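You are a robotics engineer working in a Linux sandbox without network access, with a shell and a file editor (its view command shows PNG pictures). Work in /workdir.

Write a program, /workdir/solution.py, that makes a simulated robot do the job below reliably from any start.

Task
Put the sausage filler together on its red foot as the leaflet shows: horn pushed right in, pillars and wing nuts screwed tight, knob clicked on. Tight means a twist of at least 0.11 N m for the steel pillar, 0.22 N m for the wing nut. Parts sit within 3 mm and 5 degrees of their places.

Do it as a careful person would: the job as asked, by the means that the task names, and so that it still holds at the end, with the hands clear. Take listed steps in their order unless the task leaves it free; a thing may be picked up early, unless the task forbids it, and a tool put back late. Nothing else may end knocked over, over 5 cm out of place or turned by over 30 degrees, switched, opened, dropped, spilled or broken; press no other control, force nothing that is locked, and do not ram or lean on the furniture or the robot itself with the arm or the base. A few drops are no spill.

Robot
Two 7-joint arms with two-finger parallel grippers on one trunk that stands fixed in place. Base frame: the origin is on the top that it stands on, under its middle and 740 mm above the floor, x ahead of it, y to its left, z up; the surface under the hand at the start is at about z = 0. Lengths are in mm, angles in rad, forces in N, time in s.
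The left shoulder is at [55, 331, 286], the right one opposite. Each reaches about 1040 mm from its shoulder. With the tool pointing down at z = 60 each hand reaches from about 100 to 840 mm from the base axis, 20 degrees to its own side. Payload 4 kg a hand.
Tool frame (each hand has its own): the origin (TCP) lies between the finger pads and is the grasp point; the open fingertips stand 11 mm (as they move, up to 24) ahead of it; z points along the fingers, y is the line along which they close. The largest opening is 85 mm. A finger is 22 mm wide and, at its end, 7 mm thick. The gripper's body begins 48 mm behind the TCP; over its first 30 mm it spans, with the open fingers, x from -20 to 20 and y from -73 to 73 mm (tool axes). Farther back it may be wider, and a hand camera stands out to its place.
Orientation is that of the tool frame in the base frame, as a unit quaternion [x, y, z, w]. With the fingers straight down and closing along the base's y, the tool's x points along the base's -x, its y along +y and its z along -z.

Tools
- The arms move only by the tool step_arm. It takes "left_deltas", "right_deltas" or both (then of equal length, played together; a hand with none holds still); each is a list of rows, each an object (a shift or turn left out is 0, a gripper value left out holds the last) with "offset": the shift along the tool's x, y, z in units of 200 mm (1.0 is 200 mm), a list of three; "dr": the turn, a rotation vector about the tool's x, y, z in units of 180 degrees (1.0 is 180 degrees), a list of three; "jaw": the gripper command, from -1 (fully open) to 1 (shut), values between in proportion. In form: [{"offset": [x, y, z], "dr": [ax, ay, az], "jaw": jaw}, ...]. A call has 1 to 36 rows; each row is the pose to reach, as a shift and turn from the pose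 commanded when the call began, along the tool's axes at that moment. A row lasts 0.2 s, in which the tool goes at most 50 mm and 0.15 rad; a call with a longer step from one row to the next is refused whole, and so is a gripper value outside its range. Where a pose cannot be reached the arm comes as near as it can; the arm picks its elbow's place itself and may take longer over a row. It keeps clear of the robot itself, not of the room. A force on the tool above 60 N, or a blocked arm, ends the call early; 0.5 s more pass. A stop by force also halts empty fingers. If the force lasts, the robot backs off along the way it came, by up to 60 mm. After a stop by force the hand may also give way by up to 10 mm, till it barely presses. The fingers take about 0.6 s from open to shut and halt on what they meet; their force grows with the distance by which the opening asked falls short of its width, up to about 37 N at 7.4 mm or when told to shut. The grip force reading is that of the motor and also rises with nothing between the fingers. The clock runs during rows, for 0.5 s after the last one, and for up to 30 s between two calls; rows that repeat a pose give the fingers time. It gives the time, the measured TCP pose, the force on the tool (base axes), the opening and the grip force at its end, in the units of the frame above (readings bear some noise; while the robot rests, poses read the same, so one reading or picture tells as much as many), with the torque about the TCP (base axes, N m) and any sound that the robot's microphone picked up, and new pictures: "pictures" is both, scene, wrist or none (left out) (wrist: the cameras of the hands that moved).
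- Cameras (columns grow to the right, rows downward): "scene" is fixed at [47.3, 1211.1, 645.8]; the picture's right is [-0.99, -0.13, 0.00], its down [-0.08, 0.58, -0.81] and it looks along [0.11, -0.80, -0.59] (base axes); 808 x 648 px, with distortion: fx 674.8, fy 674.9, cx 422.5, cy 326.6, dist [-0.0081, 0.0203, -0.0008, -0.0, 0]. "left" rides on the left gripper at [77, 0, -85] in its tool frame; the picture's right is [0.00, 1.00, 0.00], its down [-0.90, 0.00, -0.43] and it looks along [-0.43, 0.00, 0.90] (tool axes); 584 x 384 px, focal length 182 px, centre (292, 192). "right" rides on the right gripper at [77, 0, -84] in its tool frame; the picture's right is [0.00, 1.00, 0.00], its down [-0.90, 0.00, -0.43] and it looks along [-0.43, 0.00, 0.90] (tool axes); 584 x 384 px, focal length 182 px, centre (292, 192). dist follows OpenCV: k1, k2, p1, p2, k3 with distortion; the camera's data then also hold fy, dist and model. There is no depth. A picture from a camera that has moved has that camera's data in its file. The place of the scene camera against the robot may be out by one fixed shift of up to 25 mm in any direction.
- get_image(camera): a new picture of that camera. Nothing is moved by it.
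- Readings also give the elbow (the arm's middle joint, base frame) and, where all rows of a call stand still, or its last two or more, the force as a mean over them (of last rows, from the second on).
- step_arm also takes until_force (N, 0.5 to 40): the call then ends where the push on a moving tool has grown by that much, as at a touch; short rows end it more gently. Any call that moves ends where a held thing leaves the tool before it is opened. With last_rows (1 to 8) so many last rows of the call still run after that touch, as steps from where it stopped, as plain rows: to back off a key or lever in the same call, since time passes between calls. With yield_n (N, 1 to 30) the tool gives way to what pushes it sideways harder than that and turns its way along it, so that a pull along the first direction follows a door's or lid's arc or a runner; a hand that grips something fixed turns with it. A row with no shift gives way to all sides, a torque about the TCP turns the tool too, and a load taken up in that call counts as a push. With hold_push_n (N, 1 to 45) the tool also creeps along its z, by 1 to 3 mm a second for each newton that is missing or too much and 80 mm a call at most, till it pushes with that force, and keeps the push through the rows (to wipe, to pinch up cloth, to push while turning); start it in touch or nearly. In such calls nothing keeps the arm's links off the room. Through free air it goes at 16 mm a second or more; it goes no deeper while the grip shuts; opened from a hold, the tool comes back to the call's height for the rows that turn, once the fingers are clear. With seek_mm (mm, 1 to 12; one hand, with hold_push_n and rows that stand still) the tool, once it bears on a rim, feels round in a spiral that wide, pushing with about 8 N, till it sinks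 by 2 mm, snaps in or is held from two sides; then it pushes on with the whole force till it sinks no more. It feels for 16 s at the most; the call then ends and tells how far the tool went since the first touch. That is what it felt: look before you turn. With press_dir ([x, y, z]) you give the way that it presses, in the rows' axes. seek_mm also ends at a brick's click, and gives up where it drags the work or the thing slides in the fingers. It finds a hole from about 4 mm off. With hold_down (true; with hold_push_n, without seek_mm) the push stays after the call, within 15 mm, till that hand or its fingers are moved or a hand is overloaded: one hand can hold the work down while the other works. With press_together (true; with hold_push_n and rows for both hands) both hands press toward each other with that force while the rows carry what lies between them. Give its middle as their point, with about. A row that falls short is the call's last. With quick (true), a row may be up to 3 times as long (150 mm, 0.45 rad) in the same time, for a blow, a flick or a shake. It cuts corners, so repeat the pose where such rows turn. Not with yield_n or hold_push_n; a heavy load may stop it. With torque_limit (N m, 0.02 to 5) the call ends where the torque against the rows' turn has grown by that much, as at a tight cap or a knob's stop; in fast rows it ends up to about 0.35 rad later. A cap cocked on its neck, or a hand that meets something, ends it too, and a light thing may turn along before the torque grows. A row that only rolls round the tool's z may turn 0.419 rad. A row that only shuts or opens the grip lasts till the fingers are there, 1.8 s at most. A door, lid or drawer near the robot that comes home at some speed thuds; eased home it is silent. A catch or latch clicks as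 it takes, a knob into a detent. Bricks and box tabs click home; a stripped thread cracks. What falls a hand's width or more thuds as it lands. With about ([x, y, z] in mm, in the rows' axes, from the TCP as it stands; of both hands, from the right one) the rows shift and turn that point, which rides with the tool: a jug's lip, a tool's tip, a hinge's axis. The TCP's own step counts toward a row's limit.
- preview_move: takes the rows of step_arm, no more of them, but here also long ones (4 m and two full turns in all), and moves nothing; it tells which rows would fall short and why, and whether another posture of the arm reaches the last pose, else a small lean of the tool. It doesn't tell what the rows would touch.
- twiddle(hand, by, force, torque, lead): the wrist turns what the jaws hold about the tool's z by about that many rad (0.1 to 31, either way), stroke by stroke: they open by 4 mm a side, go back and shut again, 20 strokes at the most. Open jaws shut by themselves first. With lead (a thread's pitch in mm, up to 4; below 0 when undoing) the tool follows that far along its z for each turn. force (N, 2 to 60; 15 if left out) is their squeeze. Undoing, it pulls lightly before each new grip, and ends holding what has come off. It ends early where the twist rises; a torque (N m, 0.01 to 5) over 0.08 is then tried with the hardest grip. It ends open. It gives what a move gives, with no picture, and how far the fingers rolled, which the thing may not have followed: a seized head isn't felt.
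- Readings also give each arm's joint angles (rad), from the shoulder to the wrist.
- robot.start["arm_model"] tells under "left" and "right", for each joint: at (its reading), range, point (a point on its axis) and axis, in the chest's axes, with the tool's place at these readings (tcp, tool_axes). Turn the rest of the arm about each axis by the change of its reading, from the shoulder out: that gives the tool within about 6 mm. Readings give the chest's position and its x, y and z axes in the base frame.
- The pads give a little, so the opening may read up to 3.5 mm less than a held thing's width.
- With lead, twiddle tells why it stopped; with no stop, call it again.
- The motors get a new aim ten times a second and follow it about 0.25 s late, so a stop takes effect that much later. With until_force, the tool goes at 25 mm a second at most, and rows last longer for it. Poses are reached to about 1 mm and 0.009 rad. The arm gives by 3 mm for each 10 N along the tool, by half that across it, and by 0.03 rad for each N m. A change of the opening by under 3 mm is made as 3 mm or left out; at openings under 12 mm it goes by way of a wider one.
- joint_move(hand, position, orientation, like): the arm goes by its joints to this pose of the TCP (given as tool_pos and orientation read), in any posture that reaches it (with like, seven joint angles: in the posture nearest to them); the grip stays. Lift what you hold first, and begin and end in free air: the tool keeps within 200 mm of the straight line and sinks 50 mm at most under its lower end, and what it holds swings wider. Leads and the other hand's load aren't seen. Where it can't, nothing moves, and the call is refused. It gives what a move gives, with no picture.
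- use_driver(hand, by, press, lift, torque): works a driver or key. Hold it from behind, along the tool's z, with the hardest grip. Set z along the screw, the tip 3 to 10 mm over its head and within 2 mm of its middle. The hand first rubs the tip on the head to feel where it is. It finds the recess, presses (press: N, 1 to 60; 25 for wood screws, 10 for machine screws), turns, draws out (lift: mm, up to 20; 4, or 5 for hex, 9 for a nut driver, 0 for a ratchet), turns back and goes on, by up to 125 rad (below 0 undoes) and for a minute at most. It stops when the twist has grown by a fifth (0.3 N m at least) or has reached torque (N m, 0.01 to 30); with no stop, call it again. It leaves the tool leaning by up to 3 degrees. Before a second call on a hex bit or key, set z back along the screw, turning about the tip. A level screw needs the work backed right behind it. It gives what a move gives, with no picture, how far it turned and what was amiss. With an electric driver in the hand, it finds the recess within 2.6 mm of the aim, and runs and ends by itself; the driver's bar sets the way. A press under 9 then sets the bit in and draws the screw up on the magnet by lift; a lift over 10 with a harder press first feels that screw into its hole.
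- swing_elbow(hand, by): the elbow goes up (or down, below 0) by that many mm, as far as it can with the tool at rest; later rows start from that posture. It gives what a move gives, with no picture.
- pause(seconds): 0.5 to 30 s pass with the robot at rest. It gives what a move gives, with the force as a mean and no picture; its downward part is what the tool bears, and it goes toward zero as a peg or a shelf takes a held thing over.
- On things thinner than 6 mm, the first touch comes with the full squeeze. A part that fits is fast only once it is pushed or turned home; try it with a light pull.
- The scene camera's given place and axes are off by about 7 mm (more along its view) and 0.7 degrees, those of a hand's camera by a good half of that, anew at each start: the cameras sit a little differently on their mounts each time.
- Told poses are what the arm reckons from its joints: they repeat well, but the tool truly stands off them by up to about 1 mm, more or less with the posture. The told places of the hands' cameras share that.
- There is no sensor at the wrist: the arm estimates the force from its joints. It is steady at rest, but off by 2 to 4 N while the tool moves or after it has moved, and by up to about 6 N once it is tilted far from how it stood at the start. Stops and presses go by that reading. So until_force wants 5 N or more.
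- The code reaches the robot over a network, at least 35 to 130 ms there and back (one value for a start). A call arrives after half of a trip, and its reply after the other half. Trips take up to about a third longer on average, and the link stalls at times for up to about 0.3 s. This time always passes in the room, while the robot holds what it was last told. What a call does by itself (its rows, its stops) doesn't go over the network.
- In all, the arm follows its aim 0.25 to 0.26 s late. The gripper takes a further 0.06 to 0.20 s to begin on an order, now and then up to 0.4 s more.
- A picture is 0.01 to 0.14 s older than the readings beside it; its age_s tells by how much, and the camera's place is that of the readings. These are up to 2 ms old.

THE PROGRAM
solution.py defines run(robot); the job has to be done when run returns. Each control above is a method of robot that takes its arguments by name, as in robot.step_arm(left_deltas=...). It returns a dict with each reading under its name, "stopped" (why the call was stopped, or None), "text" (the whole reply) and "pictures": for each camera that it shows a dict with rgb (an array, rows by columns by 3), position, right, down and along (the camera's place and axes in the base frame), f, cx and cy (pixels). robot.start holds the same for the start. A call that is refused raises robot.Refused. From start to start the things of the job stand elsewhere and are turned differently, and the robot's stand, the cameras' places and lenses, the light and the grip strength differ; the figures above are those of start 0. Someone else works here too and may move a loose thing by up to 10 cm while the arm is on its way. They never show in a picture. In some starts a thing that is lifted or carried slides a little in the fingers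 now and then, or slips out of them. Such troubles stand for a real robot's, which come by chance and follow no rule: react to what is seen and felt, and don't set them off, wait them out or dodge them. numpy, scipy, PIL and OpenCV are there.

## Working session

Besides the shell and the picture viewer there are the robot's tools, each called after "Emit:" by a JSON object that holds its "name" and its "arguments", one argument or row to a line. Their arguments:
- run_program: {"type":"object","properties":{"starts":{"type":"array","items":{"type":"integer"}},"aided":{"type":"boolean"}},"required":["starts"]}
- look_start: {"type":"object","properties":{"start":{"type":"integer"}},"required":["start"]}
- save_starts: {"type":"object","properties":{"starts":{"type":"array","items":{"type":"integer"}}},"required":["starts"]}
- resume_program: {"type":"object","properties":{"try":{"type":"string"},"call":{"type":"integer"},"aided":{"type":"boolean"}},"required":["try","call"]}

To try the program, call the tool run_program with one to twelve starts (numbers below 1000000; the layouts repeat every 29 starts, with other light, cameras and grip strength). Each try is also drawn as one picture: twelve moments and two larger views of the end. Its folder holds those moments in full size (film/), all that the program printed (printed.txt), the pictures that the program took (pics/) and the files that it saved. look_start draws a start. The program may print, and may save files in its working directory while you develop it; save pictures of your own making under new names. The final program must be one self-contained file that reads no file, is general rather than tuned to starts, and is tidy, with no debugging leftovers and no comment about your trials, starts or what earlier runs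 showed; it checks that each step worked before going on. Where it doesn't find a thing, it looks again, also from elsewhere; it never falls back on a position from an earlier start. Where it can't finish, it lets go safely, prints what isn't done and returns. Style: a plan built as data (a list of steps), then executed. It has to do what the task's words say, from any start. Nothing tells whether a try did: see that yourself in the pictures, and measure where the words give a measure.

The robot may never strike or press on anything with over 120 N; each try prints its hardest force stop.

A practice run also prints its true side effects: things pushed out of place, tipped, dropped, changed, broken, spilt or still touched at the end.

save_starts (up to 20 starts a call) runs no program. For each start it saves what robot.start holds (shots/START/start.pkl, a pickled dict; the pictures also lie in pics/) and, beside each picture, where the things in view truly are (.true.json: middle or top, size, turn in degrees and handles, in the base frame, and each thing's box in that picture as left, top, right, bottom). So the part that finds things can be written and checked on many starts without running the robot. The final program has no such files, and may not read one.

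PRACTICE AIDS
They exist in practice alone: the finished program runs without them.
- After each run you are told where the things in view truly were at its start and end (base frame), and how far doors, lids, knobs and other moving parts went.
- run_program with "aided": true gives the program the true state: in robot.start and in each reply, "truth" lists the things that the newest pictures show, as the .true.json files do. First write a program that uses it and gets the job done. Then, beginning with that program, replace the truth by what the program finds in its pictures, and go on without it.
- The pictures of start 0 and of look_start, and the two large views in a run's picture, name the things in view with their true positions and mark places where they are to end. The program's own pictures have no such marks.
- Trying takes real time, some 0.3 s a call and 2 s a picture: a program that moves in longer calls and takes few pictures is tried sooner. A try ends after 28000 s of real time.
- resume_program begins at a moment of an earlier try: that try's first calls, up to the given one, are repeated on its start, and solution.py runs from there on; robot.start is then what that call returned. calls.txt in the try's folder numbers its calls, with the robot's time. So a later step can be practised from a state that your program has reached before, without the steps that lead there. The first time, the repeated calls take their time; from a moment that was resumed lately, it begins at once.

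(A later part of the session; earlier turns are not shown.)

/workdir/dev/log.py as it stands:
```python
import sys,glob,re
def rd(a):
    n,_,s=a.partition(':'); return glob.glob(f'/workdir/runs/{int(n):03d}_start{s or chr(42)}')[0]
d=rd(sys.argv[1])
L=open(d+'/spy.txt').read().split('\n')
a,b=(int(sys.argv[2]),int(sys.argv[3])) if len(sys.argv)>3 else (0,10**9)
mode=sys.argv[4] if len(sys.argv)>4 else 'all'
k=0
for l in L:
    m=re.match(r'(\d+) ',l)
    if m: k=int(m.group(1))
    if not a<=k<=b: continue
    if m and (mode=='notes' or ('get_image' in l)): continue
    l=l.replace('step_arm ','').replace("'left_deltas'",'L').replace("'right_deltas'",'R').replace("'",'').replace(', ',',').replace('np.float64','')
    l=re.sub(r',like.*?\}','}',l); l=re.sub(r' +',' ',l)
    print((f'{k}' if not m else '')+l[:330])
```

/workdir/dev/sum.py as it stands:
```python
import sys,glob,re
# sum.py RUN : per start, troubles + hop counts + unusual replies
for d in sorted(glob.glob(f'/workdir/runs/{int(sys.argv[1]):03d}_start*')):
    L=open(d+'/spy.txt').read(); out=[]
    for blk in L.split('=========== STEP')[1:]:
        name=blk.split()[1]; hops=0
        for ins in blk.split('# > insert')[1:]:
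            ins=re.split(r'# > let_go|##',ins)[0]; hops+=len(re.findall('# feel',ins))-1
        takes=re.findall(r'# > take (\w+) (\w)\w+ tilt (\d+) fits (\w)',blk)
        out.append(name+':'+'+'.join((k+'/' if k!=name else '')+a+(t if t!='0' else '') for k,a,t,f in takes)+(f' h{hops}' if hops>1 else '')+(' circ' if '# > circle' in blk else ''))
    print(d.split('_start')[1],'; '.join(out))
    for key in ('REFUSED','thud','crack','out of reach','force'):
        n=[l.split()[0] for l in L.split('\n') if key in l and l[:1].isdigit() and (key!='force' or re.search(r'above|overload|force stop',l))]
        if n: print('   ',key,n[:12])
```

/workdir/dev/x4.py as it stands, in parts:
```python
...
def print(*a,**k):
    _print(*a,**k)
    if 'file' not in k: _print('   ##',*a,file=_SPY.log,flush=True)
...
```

```bash
cd /workdir; python3 dev/sum.py 053; grep -n "STEP 9\|STEP 10" runs/053_start118/spy.txt; a=$(grep "STEP 9 " runs/053_start118/spy.txt | awk '{print $NF}'); python3 dev/log.py 053:118 $a 2000 | cut -c1-260 | awk 'NR<150'
```

```text
118 horn:buffer/l+l; pillar:l h10; pillar:l h5; ring:l7 h30; barrel:r30 h2; piston:r; crossbar:r7; nut:r h2; nut:l h2; buffer:r h2 circ; knob:r h5
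95 horn:crossbar/l30+l7+l22; pillar:l h9; pillar:l h2; ring:l22+l circ; barrel:l7; piston:l7; crossbar:l7; nut:l h2; nut:l h2; buffer:l; knob:l h5
96 horn:crossbar/r7+l15 circ; pillar:l h4; pillar:l h6; ring:l circ; barrel:r h3; piston:l; crossbar:r15 h5; nut:l7+l7+l h2 circ; nut:l45+l h2; buffer:r; knob:r h9
    thud ['414']
967:   # =========== STEP 9 buffer at spy call 691
1025:   # =========== STEP 10 knob at spy call 727
691 # fit nut n=1 sup=0.66 moved [0.26 0.01 0.45] err [0.15 0.13 0.7 ] yaw 80.1/-100.0 tilt 0.3/0 z0 [168.0,189.0]
691 ## nut: done
691 # =========== STEP 9 buffer at spy call 691
691 # > take buffer right tilt 0 fits True [ 430. -109.88 0. ]->[ 309.87 -129.88 168. ]
692 1407.3 {L: 1} p=[309.8,-67.2,271.3] F=[-0.1,1.1,0.1] T=[0.07,0.07,-0.01] w=85.1 g=0.1 q=0.74,0.44,-0.41,1.45,0.17,1.28,0.67 
693 1410.3 joint_move {hand: left} p=[587.3,381.2,318.4] F=[-1.1,0.9,1.0] T=[-0.12,-0.1,-0.08] w=85.1 g=0.1 q=-0.09,0.54,0.03,1.10,-0.02,1.51,0.35 
694 1413.8 joint_move {hand: left} p=[266.3,861.0,359.9] F=[-0.3,-0.6,0.5] T=[0.13,-0.01,0.1] w=85.1 g=0.1 q=-1.19,0.67,0.04,0.73,-0.03,1.75,0.02 
695 1418.5 joint_move {hand: right} p=[548.3,-497.9,302.8] F=[0.0,-0.3,-0.4] T=[0.01,0.2,-0.08] w=85.1 g=0.0 q=-0.33,0.51,0.00,1.19,-0.00,1.45,-1.30 
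696 1423.0 joint_move {hand: right} p=[429.8,-109.6,239.8] F=[0.4,-0.6,-1.7] T=[-0.09,0.17,-0.16] w=85.1 g=0.1 q=0.54,0.35,0.00,1.65,0.00,1.14,-2.63 
697 # confirm buffer n=1 sup=0.46 moved [-0.74 -0.78 0. ] err [-0.74 -0.66 0. ] yaw 60.0/143.0 tilt 0.0/0 z0 [0.0,14.0]
698 1424.8 {R: 1} p=[429.9,-111.0,240.1] F=[-0.4,0.9,-1.1] T=[-0.31,0.05,-0.17] w=36.4 g=0.0 q=0.53,0.35,0.00,1.65,-0.00,1.14,-2.62 
699 1432.2 {R: 34,until_force: 9} p=[429.0,-110.3,73.7] F=[0.3,-1.4,-1.1] T=[0.09,0.24,-0.1] w=36.4 g=0.1 q=0.55,0.60,0.02,1.89,-0.02,0.66,-2.61 
699 # feel False short [-0.26 0.36 -1.04] 
700 1433.0 {R: 1} p=[429.7,-111.2,71.8] F=[0.2,-0.4,-1.7] T=[-0.1,0.13,-0.04] w=36.4 g=0.0 q=0.55,0.61,0.02,1.89,-0.02,0.65,-2.60 
701 # confirm buffer n=1 sup=0.53 moved [ 0.22 -0.24 0. ] err [-0.52 -0.9 0. ] yaw 60.0/143.0 tilt 0.0/0 z0 [0.0,14.0]
702 1435.8 {R: 9,until_force: 9} p=[429.3,-110.5,29.0] F=[1.5,-1.3,-0.7] T=[0.1,0.32,-0.08] w=36.4 g=0.1 q=0.55,0.69,0.03,1.91,-0.03,0.54,-2.60 
702 # feel False short [-0.18 0.4 -0.74] 
703 1436.7 {R: 1} p=[429.1,-110.3,26.1] F=[1.3,0.6,-0.5] T=[-0.19,0.28,-0.08] w=36.4 g=0.1 q=0.55,0.70,0.03,1.91,-0.04,0.53,-2.59 
704 1437.8 {R: 1} p=[430.1,-110.7,26.1] F=[-0.2,0.1,-0.8] T=[-0.13,0.02,-0.22] w=23.2 g=7.1 q=0.55,0.70,0.02,1.92,-0.04,0.52,-2.59 
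704 # > insert 
704 # > carry_over 
705 1440.4 {R: 3} p=[430.4,-172.3,51.2] F=[-0.5,1.3,-1.7] T=[-0.31,0.08,-0.24] w=23.2 g=7.8 q=0.42,0.61,0.03,2.00,-0.04,0.53,-2.58 
706 1452.0 joint_move {hand: right} p=[431.6,-171.9,105.9] F=[0.4,0.1,-2.1] T=[-0.2,0.18,-0.08] w=23.2 g=7.4 q=0.40,0.50,-0.01,1.94,0.01,0.70,1.15 
707 1455.0 {R: 12} p=[310.0,-129.8,248.3] F=[2.7,1.2,-2.6] T=[-0.32,0.53,-0.16] w=22.9 g=6.5 q=0.54,0.11,-0.15,1.95,0.03,1.09,1.12 
708 1456.0 {R: 2,until_force: 9} p=[310.2,-130.9,258.1] F=[1.6,0.4,-1.6] T=[-0.22,0.37,-0.18] w=22.9 g=6.1 q=0.53,0.09,-0.15,1.93,0.02,1.12,1.13 
708 # feel False short [ 0.26 -0.25 -0. ] [ 310.1 -130.48 232. ]
709 1456.9 {R: 1} p=[309.1,-130.9,254.2] F=[0.8,0.5,-2.1] T=[-0.17,0.22,-0.14] w=22.9 g=6.3 q=0.53,0.10,-0.16,1.94,0.02,1.11,1.13 
709 # > see_cargo 
710 # fit buffer n=1 sup=0.22 moved [-0.24 0.87 -0.12] err [-0.53 1.37 0.13] yaw -75.3/-1.0 tilt 0.5/0 z0 [228.0,242.0]
710 # fit buffer n=1 sup=0.39 moved [ 0.9 -3.43 -5.8 ] err [ 0.61 -2.93 -5.56] yaw -75.3/-1.0 tilt 1.3/0 z0 [228.0,242.0]
710 # fit buffer n=1 sup=0.41 moved [ 1.07 -4.04 -1.61] err [ 0.79 -3.54 -6.37] yaw -75.3/-1.0 tilt 1.7/0 z0 [228.0,242.0]
710 # fit buffer n=1 sup=0.24 moved [-0.11 0.24 -4.03] err [ -0.4 0.74 -13.79] yaw -75.3/-1.0 tilt 1.8/0 z0 [228.0,242.0]
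711 1457.9 {R: 1} p=[310.0,-126.3,254.3] F=[0.8,-0.1,-2.5] T=[-0.15,0.2,-0.18] w=22.9 g=6.5 q=0.52,0.10,-0.15,1.94,-0.01,1.10,1.17 
712 1458.7 {R: 1} p=[308.2,-127.9,251.6] F=[1.7,0.6,-2.1] T=[-0.24,0.37,-0.08] w=22.9 g=6.9 q=0.52,0.10,-0.15,1.95,-0.01,1.09,1.16 
713 1459.5 {R: 1} p=[309.0,-127.5,246.6] F=[0.7,-0.3,-3.8] T=[-0.09,0.31,-0.1] w=22.9 g=6.6 q=0.52,0.10,-0.15,1.96,-0.01,1.07,1.16 
714 1462.0 {R: 25,until_force: 6} p=[309.6,-127.2,231.7] F=[1.5,0.9,-0.3] T=[-0.19,0.44,-0.07] w=22.3 g=5.2 q=0.52,0.12,-0.15,2.00,0.00,1.01,1.15 stopped in row 10 (right hand): the force on the tool changed by as much as was asked; the commanded pose now lies
714 # feel True short [ 0.56 0.12 33.89] [ 310.56 -130.03 198.89]
715 1466.1 {R: 17,until_force: 15.0} p=[308.2,-127.6,197.8] F=[0.6,-0.9,-2.0] T=[0.16,0.23,-0.1] w=23.9 g=9.4 q=0.52,0.18,-0.16,2.06,0.01,0.91,1.15 
715 # feel False short [-0.84 -0.28 -0.01] [ 308.93 -130.65 165.01]
715 # > let_go 
716 1467.3 {R: 1} p=[308.6,-127.6,198.0] F=[1.2,-0.1,-1.1] T=[-0.02,0.41,-0.08] w=36.4 g=0.0 q=0.52,0.18,-0.16,2.06,0.01,0.91,1.15 
716 # > shows_in_place 
717 1468.1 {R: 1} p=[308.0,-127.7,228.4] F=[-0.1,-0.4,-2.9] T=[-0.02,0.09,-0.14] w=36.4 g=0.1 q=0.52,0.13,-0.16,2.00,0.00,1.01,1.16 
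718 1469.5 {R: 1} p=[308.7,-127.9,228.5] F=[-1.0,-0.5,-2.5] T=[-0.06,0.0,-0.21] w=85.1 g=0.0 q=0.52,0.13,-0.16,2.00,0.00,1.01,1.16 
719 # fit buffer n=1 sup=0.26 moved [-1.44 2.57 -3.51] err [ 1.38 -9.62 -8.51] yaw -74.9/15.0 tilt 0.5/90 z0 [163.0,197.0]
719 # > circle 
720 1480.4 joint_move {hand: right} p=[309.9,-129.8,225.3] F=[0.2,-0.6,-2.0] T=[-0.07,0.28,-0.06] w=85.1 g=0.0 q=0.72,0.13,0.05,2.00,-0.01,1.01,-2.29 
722 1485.7 joint_move {hand: right} p=[310.0,-130.0,224.2] F=[1.0,1.3,-1.9] T=[-0.33,0.37,-0.06] w=85.1 g=0.0 q=0.64,0.13,-0.03,2.00,0.01,1.00,-0.81 
724 1491.2 joint_move {hand: right} p=[309.8,-130.0,224.5] F=[0.2,-0.2,-1.4] T=[-0.17,0.23,-0.08] w=85.1 g=0.1 q=0.64,0.13,-0.04,2.00,0.00,1.00,0.80 
726 1496.5 joint_move {hand: right} p=[309.7,-129.9,224.1] F=[1.6,-0.2,-1.4] T=[-0.15,0.42,-0.07] w=85.1 g=0.0 q=0.63,0.13,-0.05,2.01,0.01,1.00,2.29 
727 # fit buffer n=4 sup=0.27 moved [-0.19 -1.22 -2.56] err [ 2.63 -13.41 -7.56] yaw -74.9/15.0 tilt 0.1/90 z0 [163.0,197.0]
727 ## buffer: done
727 # =========== STEP 10 knob at spy call 727
727 # > take knob right tilt 0 fits True [ 538.97 -329.4 0. ]->[ 309.87 -129.88 193. ]
728 1498.9 {R: 1} p=[310.3,-130.5,242.0] F=[-0.9,0.0,-2.2] T=[-0.16,0.1,-0.17] w=85.1 g=0.1 q=0.62,0.11,-0.05,1.97,0.01,1.06,2.29 
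729 1512.3 joint_move {hand: right} p=[539.2,-329.1,239.3] F=[-1.0,-0.2,-1.0] T=[-0.01,-0.06,0.0] w=85.1 g=0.1 q=0.01,0.46,0.02,1.48,-0.01,1.20,-2.09 
730 # confirm knob n=1 sup=0.73 moved [1.9 0.93 0. ] err [ 0.86 0.53 -0.5 ] yaw 60.0/80.0 tilt 0.0/0 z0 [0.0,33.0]
731 1513.7 {R: 1} p=[540.4,-329.1,239.4] F=[-1.1,-0.8,-1.1] T=[0.08,-0.12,-0.04] w=54.4 g=0.1 q=0.01,0.46,0.02,1.48,-0.01,1.20,-2.08 
732 1520.5 {R: 31,until_force: 9} p=[541.3,-327.9,87.5] F=[1.0,1.1,-2.0] T=[-0.29,0.32,-0.14] w=54.4 g=0.1 q=0.01,0.66,0.01,1.70,-0.01,0.78,-2.09 
732 # feel False short [ 0.44 0.57 -0.56] 
733 1521.3 {R: 1} p=[541.0,-328.7,85.1] F=[0.2,0.3,-1.2] T=[-0.19,0.15,-0.07] w=54.4 g=0.0 q=0.01,0.67,0.01,1.69,-0.01,0.79,-2.08 
734 # confirm knob n=1 sup=0.59 moved [-0.83 -1.2 0. ] err [ 0.03 -0.67 -0.5 ] yaw 60.0/80.0 tilt 0.0/0 z0 [0.0,33.0]
735 1523.9 {R: 9,until_force: 9} p=[540.0,-329.3,42.9] F=[0.6,-1.1,-1.1] T=[0.04,0.24,-0.02] w=54.4 g=0.0 q=0.00,0.74,0.01,1.73,-0.02,0.68,-2.07 
735 # feel False short [-0.03 0.37 -0.16] 
736 1524.7 {R: 1} p=[540.6,-329.7,39.4] F=[0.2,-2.1,-2.2] T=[0.19,0.14,-0.07] w=54.4 g=0.0 q=0.02,0.74,0.02,1.73,-0.02,0.67,-2.08 
737 1526.4 {R: 1} p=[540.6,-329.4,39.4] F=[0.2,-2.0,-1.9] T=[0.18,0.14,-0.06] w=41.9 g=35.8 q=0.02,0.74,0.02,1.73,-0.02,0.67,-2.08 
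737 # > insert 
737 # > carry_over 
738 1530.1 {R: 6} p=[453.4,-240.4,64.2] F=[-1.5,0.2,-0.8] T=[-0.17,-0.06,-0.15] w=41.9 g=35.4 q=0.20,0.59,-0.04,1.97,0.04,0.59,-2.13 
739 1540.4 joint_move {hand: right} p=[453.9,-240.4,63.9] F=[0.0,-1.3,-0.8] T=[-0.02,0.07,-0.06] w=41.9 g=35.1 q=0.20,0.58,-0.02,1.98,0.03,0.57,1.12 
740 1544.4 {R: 17} p=[309.4,-132.6,262.8] F=[-1.1,0.1,-1.7] T=[-0.09,-0.11,-0.17] w=41.9 g=35.8 q=0.42,0.09,-0.26,1.92,0.02,1.13,1.15 
741 1545.4 {R: 2,until_force: 9} p=[310.0,-130.3,271.0] F=[1.0,0.8,-1.5] T=[-0.24,0.36,-0.08] w=41.9 g=35.8 q=0.43,0.09,-0.26,1.89,0.02,1.17,1.13 
741 # feel False short [ 0.05 0.39 -0.4 ] [ 309.67 -129.98 231.6 ]
742 1546.2 {R: 1} p=[309.6,-130.6,267.6] F=[0.3,-0.2,-1.4] T=[-0.25,0.21,-0.11] w=41.9 g=35.6 q=0.43,0.08,-0.26,1.91,0.02,1.14,1.13 
742 # > see_cargo 
743 # fit knob n=1 sup=0.48 moved [-0.2 0.92 -0.08] err [-0.29 1.1 -0.05] yaw -75.1/-55.0 tilt 0.4/1 z0 [228.0,262.0]
743 # fit knob n=1 sup=0.48 moved [-0.16 0.73 -0.32] err [-0.25 0.91 -0.29] yaw -75.1/-55.0 tilt 0.5/1 z0 [228.0,262.0]
743 # fit knob n=1 sup=0.48 moved [-0.11 0.52 4.45] err [-0.2 0.7 -0.52] yaw -75.1/-55.0 tilt 0.6/1 z0 [228.0,262.0]
743 # fit knob n=1 sup=0.24 moved [ 0.67 -1.7 3.24] err [ 0.58 -1.52 -6.73] yaw -75.1/-55.0 tilt 0.4/1 z0 [228.0,262.0]
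744 1547.2 {R: 1} p=[310.9,-131.5,261.7] F=[0.5,-1.7,-2.4] T=[0.06,0.24,-0.02] w=41.9 g=35.3 q=0.43,0.10,-0.26,1.92,0.03,1.14,1.13 
745 1548.0 {R: 1} p=[309.5,-131.6,257.7] F=[0.6,0.1,-1.1] T=[-0.12,0.21,-0.09] w=41.9 g=34.9 q=0.43,0.09,-0.26,1.94,0.03,1.11,1.13 
746 1548.8 {R: 1} p=[311.0,-131.6,253.3] F=[0.7,-0.5,-1.8] T=[0.08,0.24,-0.11] w=41.9 g=35.4 q=0.43,0.11,-0.26,1.93,0.03,1.11,1.12 
747 1550.8 {R: 12,until_force: 6} p=[310.4,-131.8,243.9] F=[-0.4,1.0,-2.0] T=[-0.25,0.1,-0.1] w=41.9 g=35.3 q=0.43,0.12,-0.26,1.96,0.04,1.08,1.12 stopped in row 7 (right hand): the force on the tool changed by as much as was asked; the commanded pose now lies 
747 # feel True short [ 0.26 -0.19 14.41] [ 309.87 -130.55 204.41]
748 1551.6 {R: 1} p=[310.7,-131.6,252.5] F=[-0.5,-0.7,-2.9] T=[-0.01,0.05,-0.18] w=41.9 g=35.1 q=0.43,0.10,-0.26,1.94,0.03,1.10,1.13 
749 1552.4 {R: 1} p=[310.1,-132.0,251.9] F=[1.2,-1.3,-2.3] T=[0.06,0.25,-0.18] w=41.9 g=34.7 q=0.42,0.10,-0.27,1.94,0.03,1.10,1.14 
750 1553.2 {R: 1} p=[310.1,-131.8,247.7] F=[0.1,0.1,-2.5] T=[-0.08,0.11,-0.12] w=41.9 g=35.5 q=0.43,0.11,-0.27,1.95,0.03,1.09,1.14 
751 1554.6 {R: 10,until_force: 6} p=[310.3,-131.1,244.0] F=[1.5,-1.1,-0.8] T=[0.02,0.41,-0.08] w=41.9 g=35.7 q=0.43,0.12,-0.27,1.96,0.04,1.07,1.13 stopped in row 4 (right hand): the force on the tool changed by as much as was asked; the commanded pose now lies
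751 # feel True short [ 0.14 0.5 14.51] [ 309.86 -129.73 204.51]
752 1555.4 {R: 1} p=[310.0,-131.7,252.1] F=[1.0,-0.2,-0.8] T=[-0.04,0.26,-0.16] w=41.9 g=35.4 q=0.42,0.10,-0.27,1.94,0.03,1.10,1.14 
753 1556.2 {R: 1} p=[310.1,-131.4,251.8] F=[2.4,-0.6,-1.4] T=[-0.08,0.48,-0.13] w=41.9 g=35.5 q=0.43,0.10,-0.27,1.94,0.03,1.10,1.12 
754 1557.0 {R: 1} p=[310.2,-131.5,247.9] F=[1.3,-0.4,-0.4] T=[-0.04,0.29,-0.17] w=41.9 g=35.2 q=0.42,0.10,-0.26,1.96,0.02,1.07,1.12 
755 1558.8 {R: 10,until_force: 6} p=[310.1,-131.1,243.9] F=[-0.1,-0.5,-1.0] T=[-0.06,0.11,-0.14] w=41.9 g=36.4 q=0.43,0.12,-0.27,1.96,0.03,1.07,1.11 stopped in row 6 (right hand): the force on the tool changed by as much as was asked; the commanded pose now li
755 # feel True short [-0.03 0.51 14.41] [ 309.85 -129.64 204.42]
756 1559.6 {R: 1} p=[309.9,-131.4,251.8] F=[0.0,-1.0,-2.4] T=[-0.01,0.23,-0.15] w=41.9 g=35.4 q=0.43,0.10,-0.27,1.94,0.03,1.10,1.11 
757 1560.4 {R: 1} p=[310.5,-132.3,252.0] F=[0.7,-0.6,-1.7] T=[0.03,0.2,-0.06] w=41.9 g=35.4 q=0.42,0.11,-0.26,1.94,0.02,1.10,1.14 
758 1561.2 {R: 1} p=[310.6,-131.8,248.5] F=[1.6,-1.8,-2.8] T=[0.08,0.31,-0.09] w=41.9 g=35.2 q=0.42,0.11,-0.27,1.95,0.03,1.08,1.13 
759 1562.7 {R: 10,until_force: 6} p=[310.8,-131.8,244.2] F=[0.8,-0.4,-2.1] T=[-0.1,0.23,-0.09] w=41.9 g=35.9 q=0.42,0.11,-0.27,1.96,0.04,1.07,1.13 stopped in row 4 (right hand): the force on the tool changed by as much as was asked; the commanded pose now lies
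759 # feel True short [ 0.17 0.34 14.71] [ 310.53 -130.35 204.72]
760 1563.5 {R: 1} p=[310.5,-132.0,252.5] F=[0.5,-0.4,-1.6] T=[-0.01,0.27,-0.21] w=41.9 g=34.6 q=0.42,0.10,-0.27,1.94,0.03,1.10,1.13 
761 1564.3 {R: 1} p=[309.6,-131.6,252.2] F=[0.4,0.1,-1.5] T=[-0.04,0.22,-0.14] w=41.9 g=35.7 q=0.42,0.10,-0.27,1.95,0.03,1.10,1.13 
762 1565.1 {R: 1} p=[308.5,-131.6,247.9] F=[-0.1,0.2,-1.4] T=[-0.17,0.13,-0.1] w=41.9 g=35.4 q=0.43,0.11,-0.27,1.96,0.03,1.08,1.11 
763 1568.0 {R: 10,until_force: 6} p=[309.8,-131.3,233.1] F=[-0.3,0.6,-0.3] T=[-0.19,0.26,-0.17] w=41.9 g=35.0 q=0.43,0.13,-0.27,1.98,0.04,1.03,1.12 stopped in row 10 (right hand): the force on the tool changed by as much as was asked; the commanded pose now li
763 # feel True short [0.67 0.21 3.61] [ 309.48 -129.91 193.61]
763 # > let_go 
764 1569.0 {R: 1} p=[309.8,-131.3,233.0] F=[0.0,1.0,-0.9] T=[-0.21,0.25,-0.17] w=54.0 g=0.0 q=0.43,0.13,-0.27,1.98,0.04,1.03,1.12 
765 1569.8 {R: 1} p=[308.9,-132.0,274.7] F=[0.5,1.1,-2.5] T=[-0.28,0.22,-0.11] w=54.0 g=0.1 q=0.41,0.07,-0.27,1.90,0.02,1.17,1.14 
766 1571.2 {R: 1} p=[310.5,-129.2,274.0] F=[-1.0,0.3,-1.1] T=[-0.1,0.03,-0.03] w=0.0 g=27.6 q=0.42,0.09,-0.27,1.88,0.03,1.18,1.12 
767 1572.5 {R: 4,until_force: 9} p=[309.9,-130.2,259.4] F=[1.1,-0.3,-1.5] T=[-0.03,0.33,-0.05] w=0.0 g=27.6 q=0.42,0.10,-0.27,1.92,0.03,1.12,1.13 
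767 # feel False short [ 0.08 -0.01 0.75] 
768 1573.4 {R: 1} p=[309.6,-130.3,254.0] F=[0.7,-0.4,-1.2] T=[0.04,0.16,-0.05] w=0.0 g=27.2 q=0.42,0.10,-0.27,1.94,0.03,1.10,1.13 
769 1575.2 {R: 6,hold_push_n: 12} p=[310.2,-130.2,250.7] F=[0.4,-0.1,10.4] T=[-0.18,0.21,-0.18] w=0.0 g=25.2 q=0.42,0.10,-0.28,1.95,0.03,1.09,1.12 
770 1577.0 {R: 6,hold_push_n: 24} p=[310.4,-130.0,249.9] F=[-2.2,-3.2,24.6] T=[-0.11,0.38,-0.21] w=0.0 g=25.4 q=0.42,0.11,-0.28,1.95,0.04,1.08,1.12 heard: snap
770 # > shows_in_place 
771 1577.8 {R: 1} p=[310.1,-130.4,269.2] F=[2.0,1.3,-3.1] T=[-0.28,0.39,-0.09] w=0.0 g=26.9 q=0.41,0.09,-0.28,1.90,0.02,1.15,1.13 
772 1578.6 {R: 1} p=[309.9,-130.1,279.7] F=[-0.1,0.3,-1.7] T=[-0.11,0.22,-0.18] w=0.0 g=27.3 q=0.41,0.07,-0.28,1.88,0.03,1.19,1.13 
773 1580.0 {R: 1} p=[309.9,-130.0,279.6] F=[-0.1,0.2,-1.9] T=[-0.1,0.24,-0.18] w=85.1 g=0.0 q=0.41,0.07,-0.28,1.88,0.03,1.19,1.13 
774 # fit knob n=1 sup=0.60 moved [-0.09 -0.49 -0.99] err [-0.27 0.32 -1.49] yaw -75.0/-55.0 tilt 0.6/0 z0 [193.0,226.0]
774 ## knob: done
775 1582.7 joint_move {hand: right} p=[507.7,-450.7,336.6] F=[0.7,0.9,-2.0] T=[-0.26,0.24,-0.13] w=85.1 g=0.1 q=-0.26,0.37,0.01,1.31,-0.00,1.47,0.57 
776 1585.9 joint_move {hand: right} p=[266.0,-861.3,359.8] F=[1.3,0.7,-0.9] T=[-0.22,0.44,-0.08] w=85.1 g=0.1 q=-1.19,0.67,0.03,0.73,-0.02,1.74,0.01 
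776
```

View /workdir/runs/053_start118/film.png

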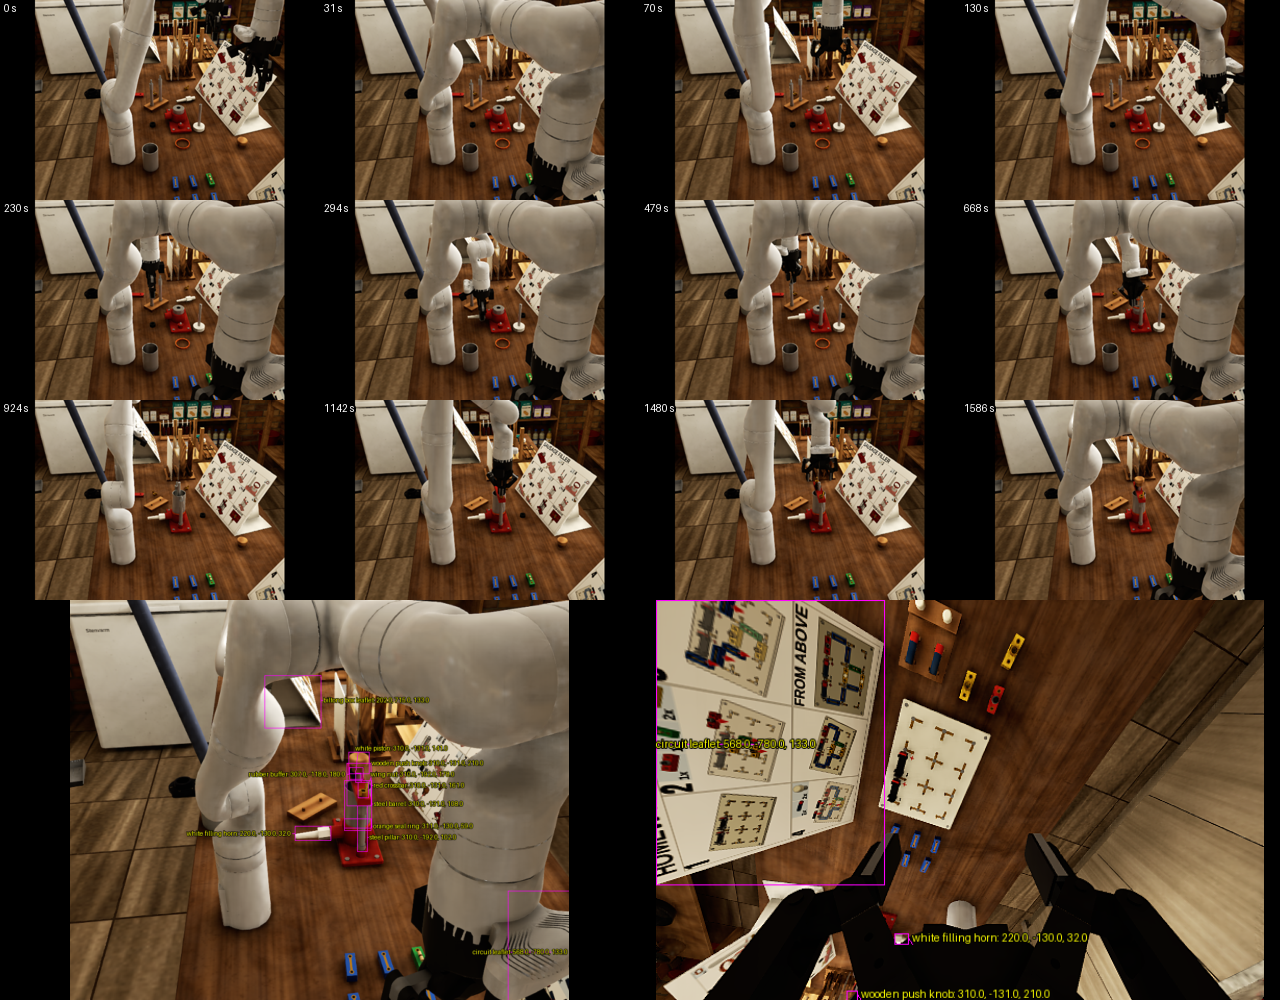

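```bash
cd /workdir; cat > dev/held.py <<'E'
import re,glob,collections,sys,numpy as np
R=collections.defaultdict(list); S=collections.defaultdict(list)
vec=lambda s:np.array([float(v) for v in s.split()])
F=r'# fit (\w+) n=(\d) sup=([\d.]+) moved \[([^\]]*)\] err \[([^\]]*)\] yaw \S+ tilt ([\d.]+)/(\S+)'
for d in sorted(glob.glob('/workdir/runs/0[4-9]*_start*')):
    try: L=open(d+'/spy.txt').read()
    except: continue
    tag=d.split('/')[-1].replace('_start',':')
    for blk in L.split('# > see_cargo')[1:]:
        f=re.findall(F,'\n'.join(blk.split('\n')[:7]))[:4]
        if len(f)==4: R[f[0][0]].append((tag,vec(f[0][4])-vec(f[0][3]),[(float(x[2]),vec(x[4]),float(x[5])) for x in f],f[0][6]))
    for blk in L.split('# > shows_in_place')[1:]:
        f=re.findall(F,blk.split('##')[0])
        if f: S[f[0][0]].append((tag,[(x[2],round(float(np.linalg.norm(vec(x[3]))),1),round(float(np.linalg.norm(vec(x[4])-vec(x[3]))),1)) for x in f]))
np.set_printoptions(precision=1,suppress=True)
if sys.argv[1]=='seat':
    for n,v in S.items():
        print(n,len(v),' '.join(sorted('/'.join(f'{s[1:]},{m}' for s,m,e in x)+('!' if x[0][2]>4 else '') for t,x in v)))
else:
    for n in sys.argv[1:]:
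        for tag,prior,f,tilt in R[n]:
            b=max(range(4),key=lambda k:f[k][0]*(1.5 if k==0 else 1))
            print(n,tag,'prior',prior,'tilt',tilt,'| fast',f[0][0],f[0][1],'| loose',*max(f[1:],key=lambda x:x[0])[:2],'<--' if b else '')
E
python3 dev/held.py seat; python3 dev/held.py buffer
```

```text
nut 29 .39,1.3 .40,0.7 .55,0.7 .55,2.0 .57,1.7 .58,1.9 .60,0.3 .60,0.4 .60,1.7 .61,1.9 .65,0.5 .66,0.5 .67,1.1 .68,0.5 .68,0.7 .68,0.9 .68,1.7 .69,2.2 .70,0.3 .70,0.9 .70,1.3 .70,1.4 .71,1.0 .71,1.2 .71,1.5 .72,1.2 .73,0.7 .73,0.7 .74,0.6
buffer 13 .26,4.6/.27,2.8! .48,1.8 .50,1.8 .51,1.5 .56,0.9 .56,2.2 .57,0.9 .58,1.7 .58,2.3 .59,1.2 .59,1.3 .59,2.0 .66,1.9
knob 13 .52,1.3 .57,1.3 .58,0.5 .60,1.1 .60,1.6 .61,0.9 .61,1.9 .64,1.0 .64,1.4 .68,0.4 .69,1.2 .70,0.4 .74,1.2
horn 27 .50,1.1 .53,3.6 .60,1.2 .60,1.5 .61,0.8 .61,1.1 .62,0.9 .62,1.5 .65,1.1 .65,1.5 .65,1.6 .65,3.0 .66,0.8 .66,1.4 .67,1.6 .67,2.7 .69,0.9 .69,1.9 .71,0.4 .72,0.2 .72,1.0 .72,1.1 .72,2.8 .73,2.8 .73,2.8 .75,2.9 .76,3.1
pillar 41 .43,2.1 .43,2.4 .46,0.9 .47,0.6 .47,1.5 .47,2.1 .48,1.6 .49,1.0 .50,1.3 .51,1.3 .53,0.8 .53,1.0 .54,1.2 .54,1.2 .54,1.3 .54,1.5 .55,1.3 .55,1.5 .55,1.9 .56,1.1 .56,1.4 .56,1.4 .57,0.4 .57,0.5 .57,0.8 .57,0.8 .57,0.9 .57,1.4 .57,1.6 .58,0.7 .59,0.6 .59,0.9 .59,1.8 .60,0.7 .60,1.1 .60,1.2 .60,1.9 .62,0.5 .63,1.0 .64,1.0 .67,1.5
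ring 13 .29,1.9! .40,2.7 .42,2.8 .47,1.5 .47,4.0/.62,0.7 .48,2.1 .49,2.3 .50,2.0 .50,2.5 .53,4.1/.58,1.3 .56,2.4 .59,0.7 .61,0.7
barrel 15 .49,1.4 .62,1.5 .64,1.1 .65,0.6 .65,0.8 .65,0.8 .65,1.3 .66,0.2 .67,0.7 .67,1.2 .68,0.8 .68,1.0 .72,7.4/.79,8.0/.78,0.5! .77,1.1 .82,0.4
piston 15 .47,4.1/.62,1.3 .48,0.9 .49,0.7 .50,0.7 .53,0.8 .56,1.5 .59,1.6 .60,0.6 .62,0.9 .63,0.9 .63,1.0 .63,1.3 .65,0.8 .69,0.6 .69,0.7
crossbar 15 .52,1.4 .53,2.6 .58,0.9 .58,1.3 .59,1.3 .61,0.9 .64,2.0 .65,1.0 .65,1.3 .65,1.3 .65,1.4 .65,1.7 .68,1.3 .68,1.3 .73,1.4
buffer 040:47 prior [-0.4 -0.2 -0.4] tilt 0 | fast 0.33 [-0.5  0.4 -0.6] | loose 0.43 [-1.2  3.1 -5.7] 
buffer 041:58 prior [-0.3  1.1 -0.2] tilt 0 | fast 0.29 [-0.3  1.  -0.4] | loose 0.44 [-0.6  2.2  0.1] <--
buffer 043:59 prior [ 0.2 -0.5  0.3] tilt 0 | fast 0.29 [ 0.1 -0.5  0.2] | loose 0.37 [ 0.7 -2.3 -3.3] 
buffer 043:69 prior [ 1.  -0.4  0.3] tilt 0 | fast 0.41 [ 1.  -0.1  0.3] | loose 0.46 [ 0.4  2.6 -1.3] 
buffer 043:79 prior [0.2 0.  0.1] tilt 0 | fast 0.4 [ 0.1  0.6 -0. ] | loose 0.45 [-0.3  2.5 -2.6] 
buffer 045:88 prior [ 0.3 -0.3 -0. ] tilt 0 | fast 0.4 [ 0.3 -0.3 -0.1] | loose 0.45 [ 0.8 -1.9 -2.9] 
buffer 046:61 prior [-0.1  0.1  0.1] tilt 0 | fast 0.46 [-0.1  0.1  0. ] | loose 0.5 [ 0.3 -1.6 -2.1] 
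buffer 046:88 prior [ 0.6 -1.1 -0. ] tilt 0 | fast 0.41 [ 0.6 -1.3 -0.1] | loose 0.46 [ 1.1 -2.8 -3. ] 
buffer 046:88 prior [-0.1 -1.   0. ] tilt 0 | fast 0.41 [-0.1 -1.1 -0.1] | loose 0.46 [-0.9 -2.5 -2.3] 
buffer 046:88 prior [-0.6 -2.  -1.8] tilt 9 | fast 0.36 [-0.7 -2.3 -1.8] | loose 0.54 [-0.7 -2.4 -2.1] 
buffer 046:88 prior [ 2.   0.7 -1.3] tilt 8 | fast 0.41 [ 2.   0.7 -1.2] | loose 0.49 [ 1.3  0.6 -0.6] 
buffer 046:88 prior [-0.3  0.2  0.3] tilt 0 | fast 0.33 [-0.2  0.4  0.2] | loose 0.42 [-1.7 -2.  -3.6] 
buffer 049:66 prior [-0.3  0.3  3.9] tilt 3 | fast 0.3 [-0.3  0.3  3.8] | loose 0.47 [ 1.7  1.6 -3.3] <--
buffer 051:89 prior [ 0.8  0.6 -0.5] tilt 0 | fast 0.27 [ 0.3  0.5 -0.5] | loose 0.33 [ 2.7  0.5 -3.9] 
buffer 051:92 prior [-0.6  0.6  0.1] tilt 0 | fast 0.41 [-0.6  0.3  0. ] | loose 0.44 [-0.2 -0.9 -1.4] 
buffer 052:131 prior [-0.1  0.1 -0.8] tilt 1 | fast 0.4 [ 0.2 -1.1 -0.7] | loose 0.42 [ 0.6 -2.1 -1.9] 
buffer 052:93 prior [ 0.6  0.1 -0.4] tilt 0 | fast 0.4 [ 0.7 -0.1 -0.5] | loose 0.47 [ 1.4 -2.4 -4.1] 
buffer 052:94 prior [-0.1  0.2 -0.5] tilt 0 | fast 0.29 [-0.   0.1 -0.6] | loose 0.39 [-0.9  3.2 -4.2] 
buffer 053:118 prior [-0.3  0.   0.1] tilt 0 | fast 0.35 [-0.1 -0.1  0.1] | loose 0.37 [ 0.9 -0.1 -1.3] 
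buffer 053:118 prior [-0.3  0.5  0.2] tilt 0 | fast 0.22 [-0.5  1.4  0.1] | loose 0.41 [ 0.8 -3.5 -6.4] <--
buffer 053:95 prior [0.2 0.1 0.4] tilt 0 | fast 0.26 [ 0.4 -0.2  0.3] | loose 0.37 [ 1.1 -3.6 -4.3] 
buffer 053:96 prior [ 0.4  0.2 -0.3] tilt 0 | fast 0.3 [ 0.4  0.2 -0.4] | loose 0.38 [ 1.1 -2.1 -3.3] 
```

```bash
cd /workdir; python3 dev/held.py horn pillar ring barrel piston crossbar nut knob | python3 -c "
import sys,re,numpy as np
for l in sys.stdin:
    v=[np.array([float(x) for x in s.split()]) for s in re.findall(r'\[([^\]]*)\]',l)]
    if '<--' in l or np.linalg.norm(v[0])>3 or np.linalg.norm(v[1])>3: print(l.rstrip())
"; python3 dev/held.py horn pillar ring barrel piston crossbar nut knob | wc -l
```

```text
horn 041:59 prior [-3.6  3.5  0.1] tilt 90 | fast 0.19 [-4.4  3.4  0.2] | loose 0.18 [-4.   3.7  0.7]
horn 041:59 prior [-3.6  3.5  0.2] tilt 90 | fast 0.18 [-4.4  3.4  0.4] | loose 0.2 [-4.4  3.3  1. ]
pillar 043:59 prior [ 1.1 -1.   3.8] tilt 0 | fast 0.62 [ 1.3 -1.1  3.6] | loose 0.67 [-0.1  0.3  0.6]
pillar 043:59 prior [ 0.3 -1.1  5.6] tilt 1 | fast 0.58 [ 0.6 -1.5  5.5] | loose 0.58 [-0.8 -0.2  3.3]
pillar 043:59 prior [1.2 0.3 4.9] tilt 0 | fast 0.64 [2.5 0.6 4.7] | loose 0.68 [ 0.4 -0.1  1.1]
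pillar 043:59 prior [0.9 1.5 4.1] tilt 0 | fast 0.55 [1.5 2.8 4. ] | loose 0.57 [0.5 0.8 0.5]
pillar 043:59 prior [1.4 3.  3.8] tilt 0 | fast 0.53 [1.4 3.3 3.8] | loose 0.54 [0.6 1.5 0.8]
pillar 043:59 prior [-4.2 -1.8  3.4] tilt 1 | fast 0.48 [-2.7 -1.2  3.3] | loose 0.52 [-0.7 -0.4  0.4]
pillar 043:59 prior [ 1.  -0.8  5.4] tilt 1 | fast 0.63 [ 1.6 -1.3  5.2] | loose 0.69 [-0.2  0.4  1.4]
pillar 043:59 prior [ 1.1 -1.2  5.7] tilt 0 | fast 0.59 [ 1.1 -1.1  5.6] | loose 0.65 [-1.3  1.2 -1.8]
pillar 043:59 prior [1.8 1.  5.4] tilt 0 | fast 0.64 [2.7 1.2 5.2] | loose 0.69 [0.7 0.5 1.4]
pillar 043:59 prior [0.4 1.5 5.4] tilt 1 | fast 0.53 [1.  2.9 5.3] | loose 0.55 [0.1 1.  1.9]
pillar 043:59 prior [1.2 3.3 5.8] tilt 0 | fast 0.61 [1.2 3.2 5.7] | loose 0.66 [0.1 1.1 2. ]
pillar 043:59 prior [-3.  -0.5  6.6] tilt 1 | fast 0.42 [-5.2 -1.3  6.5] | loose 0.49 [ 0.   0.3 -2.1]
pillar 043:59 prior [ 0.9 -0.6  4.2] tilt 0 | fast 0.66 [ 1.3 -0.7  3.9] | loose 0.72 [-0.5  0.2  1.1]
pillar 043:59 prior [ 1.1 -0.7  5.5] tilt 0 | fast 0.67 [ 1.9 -1.   5.3] | loose 0.71 [ 0.1 -0.1  1.6]
pillar 043:59 prior [2.3 1.  5. ] tilt 1 | fast 0.65 [2.2 0.9 4.9] | loose 0.69 [0.2 0.2 1.2]
pillar 043:59 prior [0.6 1.9 3.5] tilt 1 | fast 0.54 [1.3 3.3 3.4] | loose 0.55 [ 0.1  1.1 -0.8]
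pillar 043:59 prior [0.9 3.  3.6] tilt 0 | fast 0.55 [1.  3.1 3.6] | loose 0.59 [0.  1.1 0.6]
pillar 043:59 prior [-2.9 -1.1  3.4] tilt 0 | fast 0.45 [-1.6 -0.3  3.2] | loose 0.5 [0.  0.3 0.5]
pillar 043:59 prior [ 1.5 -0.4  3.8] tilt 0 | fast 0.7 [ 1.8 -0.4  3.6] | loose 0.67 [0.4 0.3 0.7]
pillar 043:59 prior [ 0.5 -1.1  5.5] tilt 0 | fast 0.68 [ 1.6 -1.7  5.3] | loose 0.72 [-0.2 -0.7  1.9]
pillar 043:59 prior [1.8 1.1 5.3] tilt 2 | fast 0.65 [1.8 1.  5.2] | loose 0.7 [-0.   0.3  1.8]
pillar 043:59 prior [0.6 1.7 4.1] tilt 0 | fast 0.57 [1.2 3.  4. ] | loose 0.6 [0.1 0.9 0.6]
pillar 043:59 prior [1.4 3.6 7.1] tilt 0 | fast 0.61 [1.5 3.6 7. ] | loose 0.64 [0.1 1.  1.4]
pillar 043:59 prior [-3.4 -0.8  7. ] tilt 1 | fast 0.43 [-3.7 -1.1  6.8] | loose 0.51 [ 1.4  0.9 -2. ]
pillar 043:59 prior [ 0.9 -1.3  4.2] tilt 1 | fast 0.6 [ 2.1 -1.8  4. ] | loose 0.66 [ 0.1 -0.7  0.5]
pillar 043:59 prior [ 1.3 -1.3  5.3] tilt 1 | fast 0.67 [ 1.5 -1.4  5.1] | loose 0.72 [-0.3 -0.4  1.8]
pillar 043:59 prior [2.5 1.3 5.1] tilt 1 | fast 0.61 [2.4 1.2 4.9] | loose 0.66 [0.4 0.5 1.4]
pillar 043:59 prior [0.8 2.2 5.5] tilt 0 | fast 0.56 [1.5 3.6 5.3] | loose 0.62 [0.1 0.9 1.1]
pillar 043:59 prior [1.2 3.2 5.7] tilt 0 | fast 0.63 [1.1 3.1 5.6] | loose 0.66 [0.1 1.  1.6]
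pillar 043:59 prior [-2.9 -1.1  5.3] tilt 1 | fast 0.41 [-2.9 -1.1  5.2] | loose 0.47 [ 1.1  0.5 -1.7]
pillar 043:59 prior [ 1.8 -1.1  3.7] tilt 0 | fast 0.59 [ 2.5 -1.4  3.5] | loose 0.64 [ 0.8 -0.5  0.1]
pillar 045:61 prior [  0.8  -1.5 -16. ] tilt 0 | fast 0.47 [  0.6  -1.1 -16. ] | loose 0.49 [  0.1   0.5 -13. ]
pillar 046:61 prior [ 0.1  0.2 -4.4] tilt 86 | fast 0.63 [ 0.6 -0.7 -4.6] | loose 0.66 [ 0.5 -0.6 -3.1]
pillar 046:61 prior [ 1.7 -1.  -4.6] tilt 85 | fast 0.65 [ 1.9 -1.  -4.4] | loose 0.68 [ 1.7 -0.7 -2.3]
pillar 049:70 prior [ 1.1 -0.2 47.8] tilt 0 | fast 0.32 [ 2.7 -1.  47.8] | loose 0.35 [ 3.9 -1.7 38.6]
pillar 049:70 prior [ 1.4 -1.8 47.9] tilt 0 | fast 0.18 [ 1.8 -1.1 47.9] | loose 0.19 [ 2.5  0.2 45.9]
pillar 049:70 prior [-4.8 -0.5 -0.9] tilt 14 | fast 0.36 [-2.9  0.5 -0.7] | loose 0.41 [ 5.  -0.   1.6]
pillar 049:70 prior [-2.9  1.2 -0.6] tilt 9 | fast 0.37 [-0.8  0.9 -0.5] | loose 0.41 [ 1.5  0.7 -3.5]
ring 041:58 prior [-2.2  9.   0.1] tilt 1 | fast 0.26 [-2.1  8.9 -0.2] | loose 0.52 [-1.4  4.8 -7.1] <--
ring 041:79 prior [ -6.9 -13.8   6. ] tilt 25 | fast 0.15 [ -6.5 -12.9   5.9] | loose 0.31 [ -6.2 -12.6  -9.2] <--
ring 042:79 prior [ 0.3 -3.4  0.3] tilt 6 | fast 0.44 [ 0.5 -1.6 -0.3] | loose 0.58 [ 0.2 -2.2 -3.5]
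ring 043:69 prior [ 0.6 -0.6 -3.2] tilt 12 | fast 0.23 [ 0.2  1.4 -2.7] | loose 0.24 [-0.3  2.8 -8.2]
ring 046:88 prior [-0.1 -2.  -3.4] tilt 8 | fast 0.38 [-0.2 -1.3 -3.2] | loose 0.56 [-0.  -1.5 -0.7]
ring 051:92 prior [ 0.6  1.1 -5.6] tilt 11 | fast 0.29 [-1.3 -0.6 -4.8] | loose 0.29 [-1.4 -0.7 -4.9]
ring 053:118 prior [ 1.2 -3.4  0.2] tilt 8 | fast 0.32 [ 1.5 -4.5  0.4] | loose 0.37 [ 1.4 -4.1 -4.6]
barrel 049:70 prior [-2.   6.9 46.1] tilt 180 | fast 0.16 [-2.1  7.  45.9] | loose 0.26 [-1.2  4.7 42.5] <--
barrel 049:70 prior [ -0.6 -36.1  -3.8] tilt 92 | fast 0.21 [ -0.6 -35.7  -3.4] | loose 0.22 [ -0.8 -37.6  -3.1]
barrel 051:103 prior [ -0.    1.3 178.1] tilt 0 | fast 0.12 [  0.1   1.3 178.1] | loose 0.14 [ -4.    1.3 162.9]
barrel 053:118 prior [-0.4  0.  -0.1] tilt 0 | fast 0.38 [-1.4  2.4 -1.6] | loose 0.43 [-0.2 -0.5 -2.4]
piston 051:103 prior [-0.3  0.8  4.9] tilt 0 | fast 0.6 [-0.2  0.5  5.4] | loose 0.62 [-0.5  1.6  7.1]
piston 052:94 prior [-0.2 -1.1  3.2] tilt 0 | fast 0.51 [ 0.  -0.5  3.4] | loose 0.61 [ 0.1 -0.6  7.5]
crossbar 051:92 prior [-0.3 -0.7  4.1] tilt 0 | fast 0.48 [-0.1  0.2  3.8] | loose 0.66 [-0.4 -0.1 -0.9]
nut 041:79 prior [-3.9  3.4 -0.7] tilt 0 | fast 0.44 [-5.3  4.8 -0.7] | loose 0.51 [-2.2  1.8 -3.3]
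nut 041:79 prior [-4.7  0.2  0.3] tilt 4 | fast 0.42 [-5.2  0.3  0.3] | loose 0.48 [-2.   0.4 -4.3]
nut 041:79 prior [-5.8 -2.8  1.2] tilt 145 | fast 0.31 [-5.4 -2.3  1.1] | loose 0.32 [-4.8 -2.   1.1]
nut 052:93 prior [-0.2 -0.7  2.9] tilt 0 | fast 0.55 [-0.9  1.1  2.9] | loose 0.56 [-0.3 -0.9 -1. ]
knob 052:93 prior [-0.1 -2.2  1.1] tilt 15 | fast 0.56 [ 1.7 -2.2  1.2] | loose 0.65 [ 0.5 -2.2 -5.8]
276
```

```bash
cd /workdir; cat > dev/ins.py <<'E'
import re,glob,sys,numpy as np
# ins.py KIND [runglob]: for each insert: (bottom z / opening) after each feel, and the xy error of the held part at the first look
kind=sys.argv[1]
for d in sorted(glob.glob('/workdir/runs/'+(sys.argv[2] if len(sys.argv)>2 else '0[4-9]*')+'_start*')):
    try: L=open(d+'/spy.txt').read()
    except: continue
    for blk in L.split('=========== STEP')[1:]:
        if blk.split()[1]!=kind: continue
        for ins in blk.split('# > insert')[1:]:
            ins=re.split(r'# > let_go|##',ins)[0]
            f=re.findall(r' w=([\d.]+)[^\n]*\n\s+# feel (\w)\w+ short \[[^\]]*\] \[([^\]]*)\]',ins)[1:]
            print(d.split('/')[-1].replace('_start',':'),' '.join(f"{float(p.split()[0 if kind=='horn' else 2]):.0f}{'' if t=='T' else '~'}" for w,t,p in f), 'w',f and (f[0][0],f[-1][0]))
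E
python3 dev/ins.py buffer; python3 dev/ins.py ring '05*'; python3 dev/ins.py barrel '05*'; python3 dev/ins.py knob '05*' | cut -c1-200
```

```text
040:47 167~ w ('25.5', '25.5')
041:58 167 w ('24.1', '24.1')
043:69 205 205 168 w ('23.6', '26.0')
043:79 205 168 w ('25.6', '25.9')
046:61 204 204 191 168 w ('23.2', '24.3')
046:88 204 197 203 204 203 198 196 196 204 205 205 204 204 204 195 203 205 204 204 202 203 204 205 205 205 205 206 206 205 204 204 205 205 205 204 w ('25.7', '26.1')
046:88 167 w ('26.1', '26.1')
049:66  w []
051:92 166~ w ('24.0', '24.0')
052:131 204 202 202 202 165~ w ('22.4', '24.0')
052:93 204 203 204 168 w ('25.6', '26.0')
052:94  w []
052:94 167~ w ('25.9', '25.9')
053:118 199 165~ w ('22.3', '23.9')
053:95 167 w ('25.5', '25.5')
053:96 167~ w ('25.6', '25.6')
051:102  w []
051:103 71 w ('5.1', '5.1')
051:89 73 w ('5.1', '5.1')
051:92 71 w ('5.2', '5.2')
052:131 72 w ('5.1', '5.1')
052:93  w []
052:93 71 w ('5.2', '5.2')
052:94 71 w ('5.2', '5.2')
053:118 78 78 78 78 78 78 78 78 78 78 78 78 78 78 75 78 78 78 78 78 78 77 78 78 76 78 78 78 78 72 w ('3.6', '3.2')
053:95 71 w ('5.3', '5.3')
053:96 72 w ('5.2', '5.2')
051:103  w []
051:89 63~ w ('58.0', '58.0')
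051:92 63~ w ('57.6', '57.6')
052:131 63~ w ('57.6', '57.6')
052:93 62~ w ('57.2', '57.2')
052:94 62~ w ('57.6', '57.6')
053:118 74 62~ w ('56.9', '56.9')
053:95 63 w ('56.8', '56.8')
053:96 80 73 63~ w ('57.6', '57.6')
051:92 205 194 w ('42.0', '42.0')
052:131 195 w ('41.6', '41.6')
052:93  w []
052:93 210 211 211 211 211 211 210 211 210 211 211 210 211 210 210 211 210 211 211 210 210 209 211 210 210 211 210 211 210 209 211 210 210 211 209 211 210 209 210 208 210 210 209 210 209 210 210 208 2
052:93 194 w ('42.0', '42.0')
052:94 193 w ('41.5', '41.5')
053:118 204 205 204 205 194 w ('41.9', '41.9')
053:95 205 205 205 206 194 w ('41.6', '41.6')
053:96 206 206 206 206 206 205 206 206 197 w ('41.2', '41.2')
```

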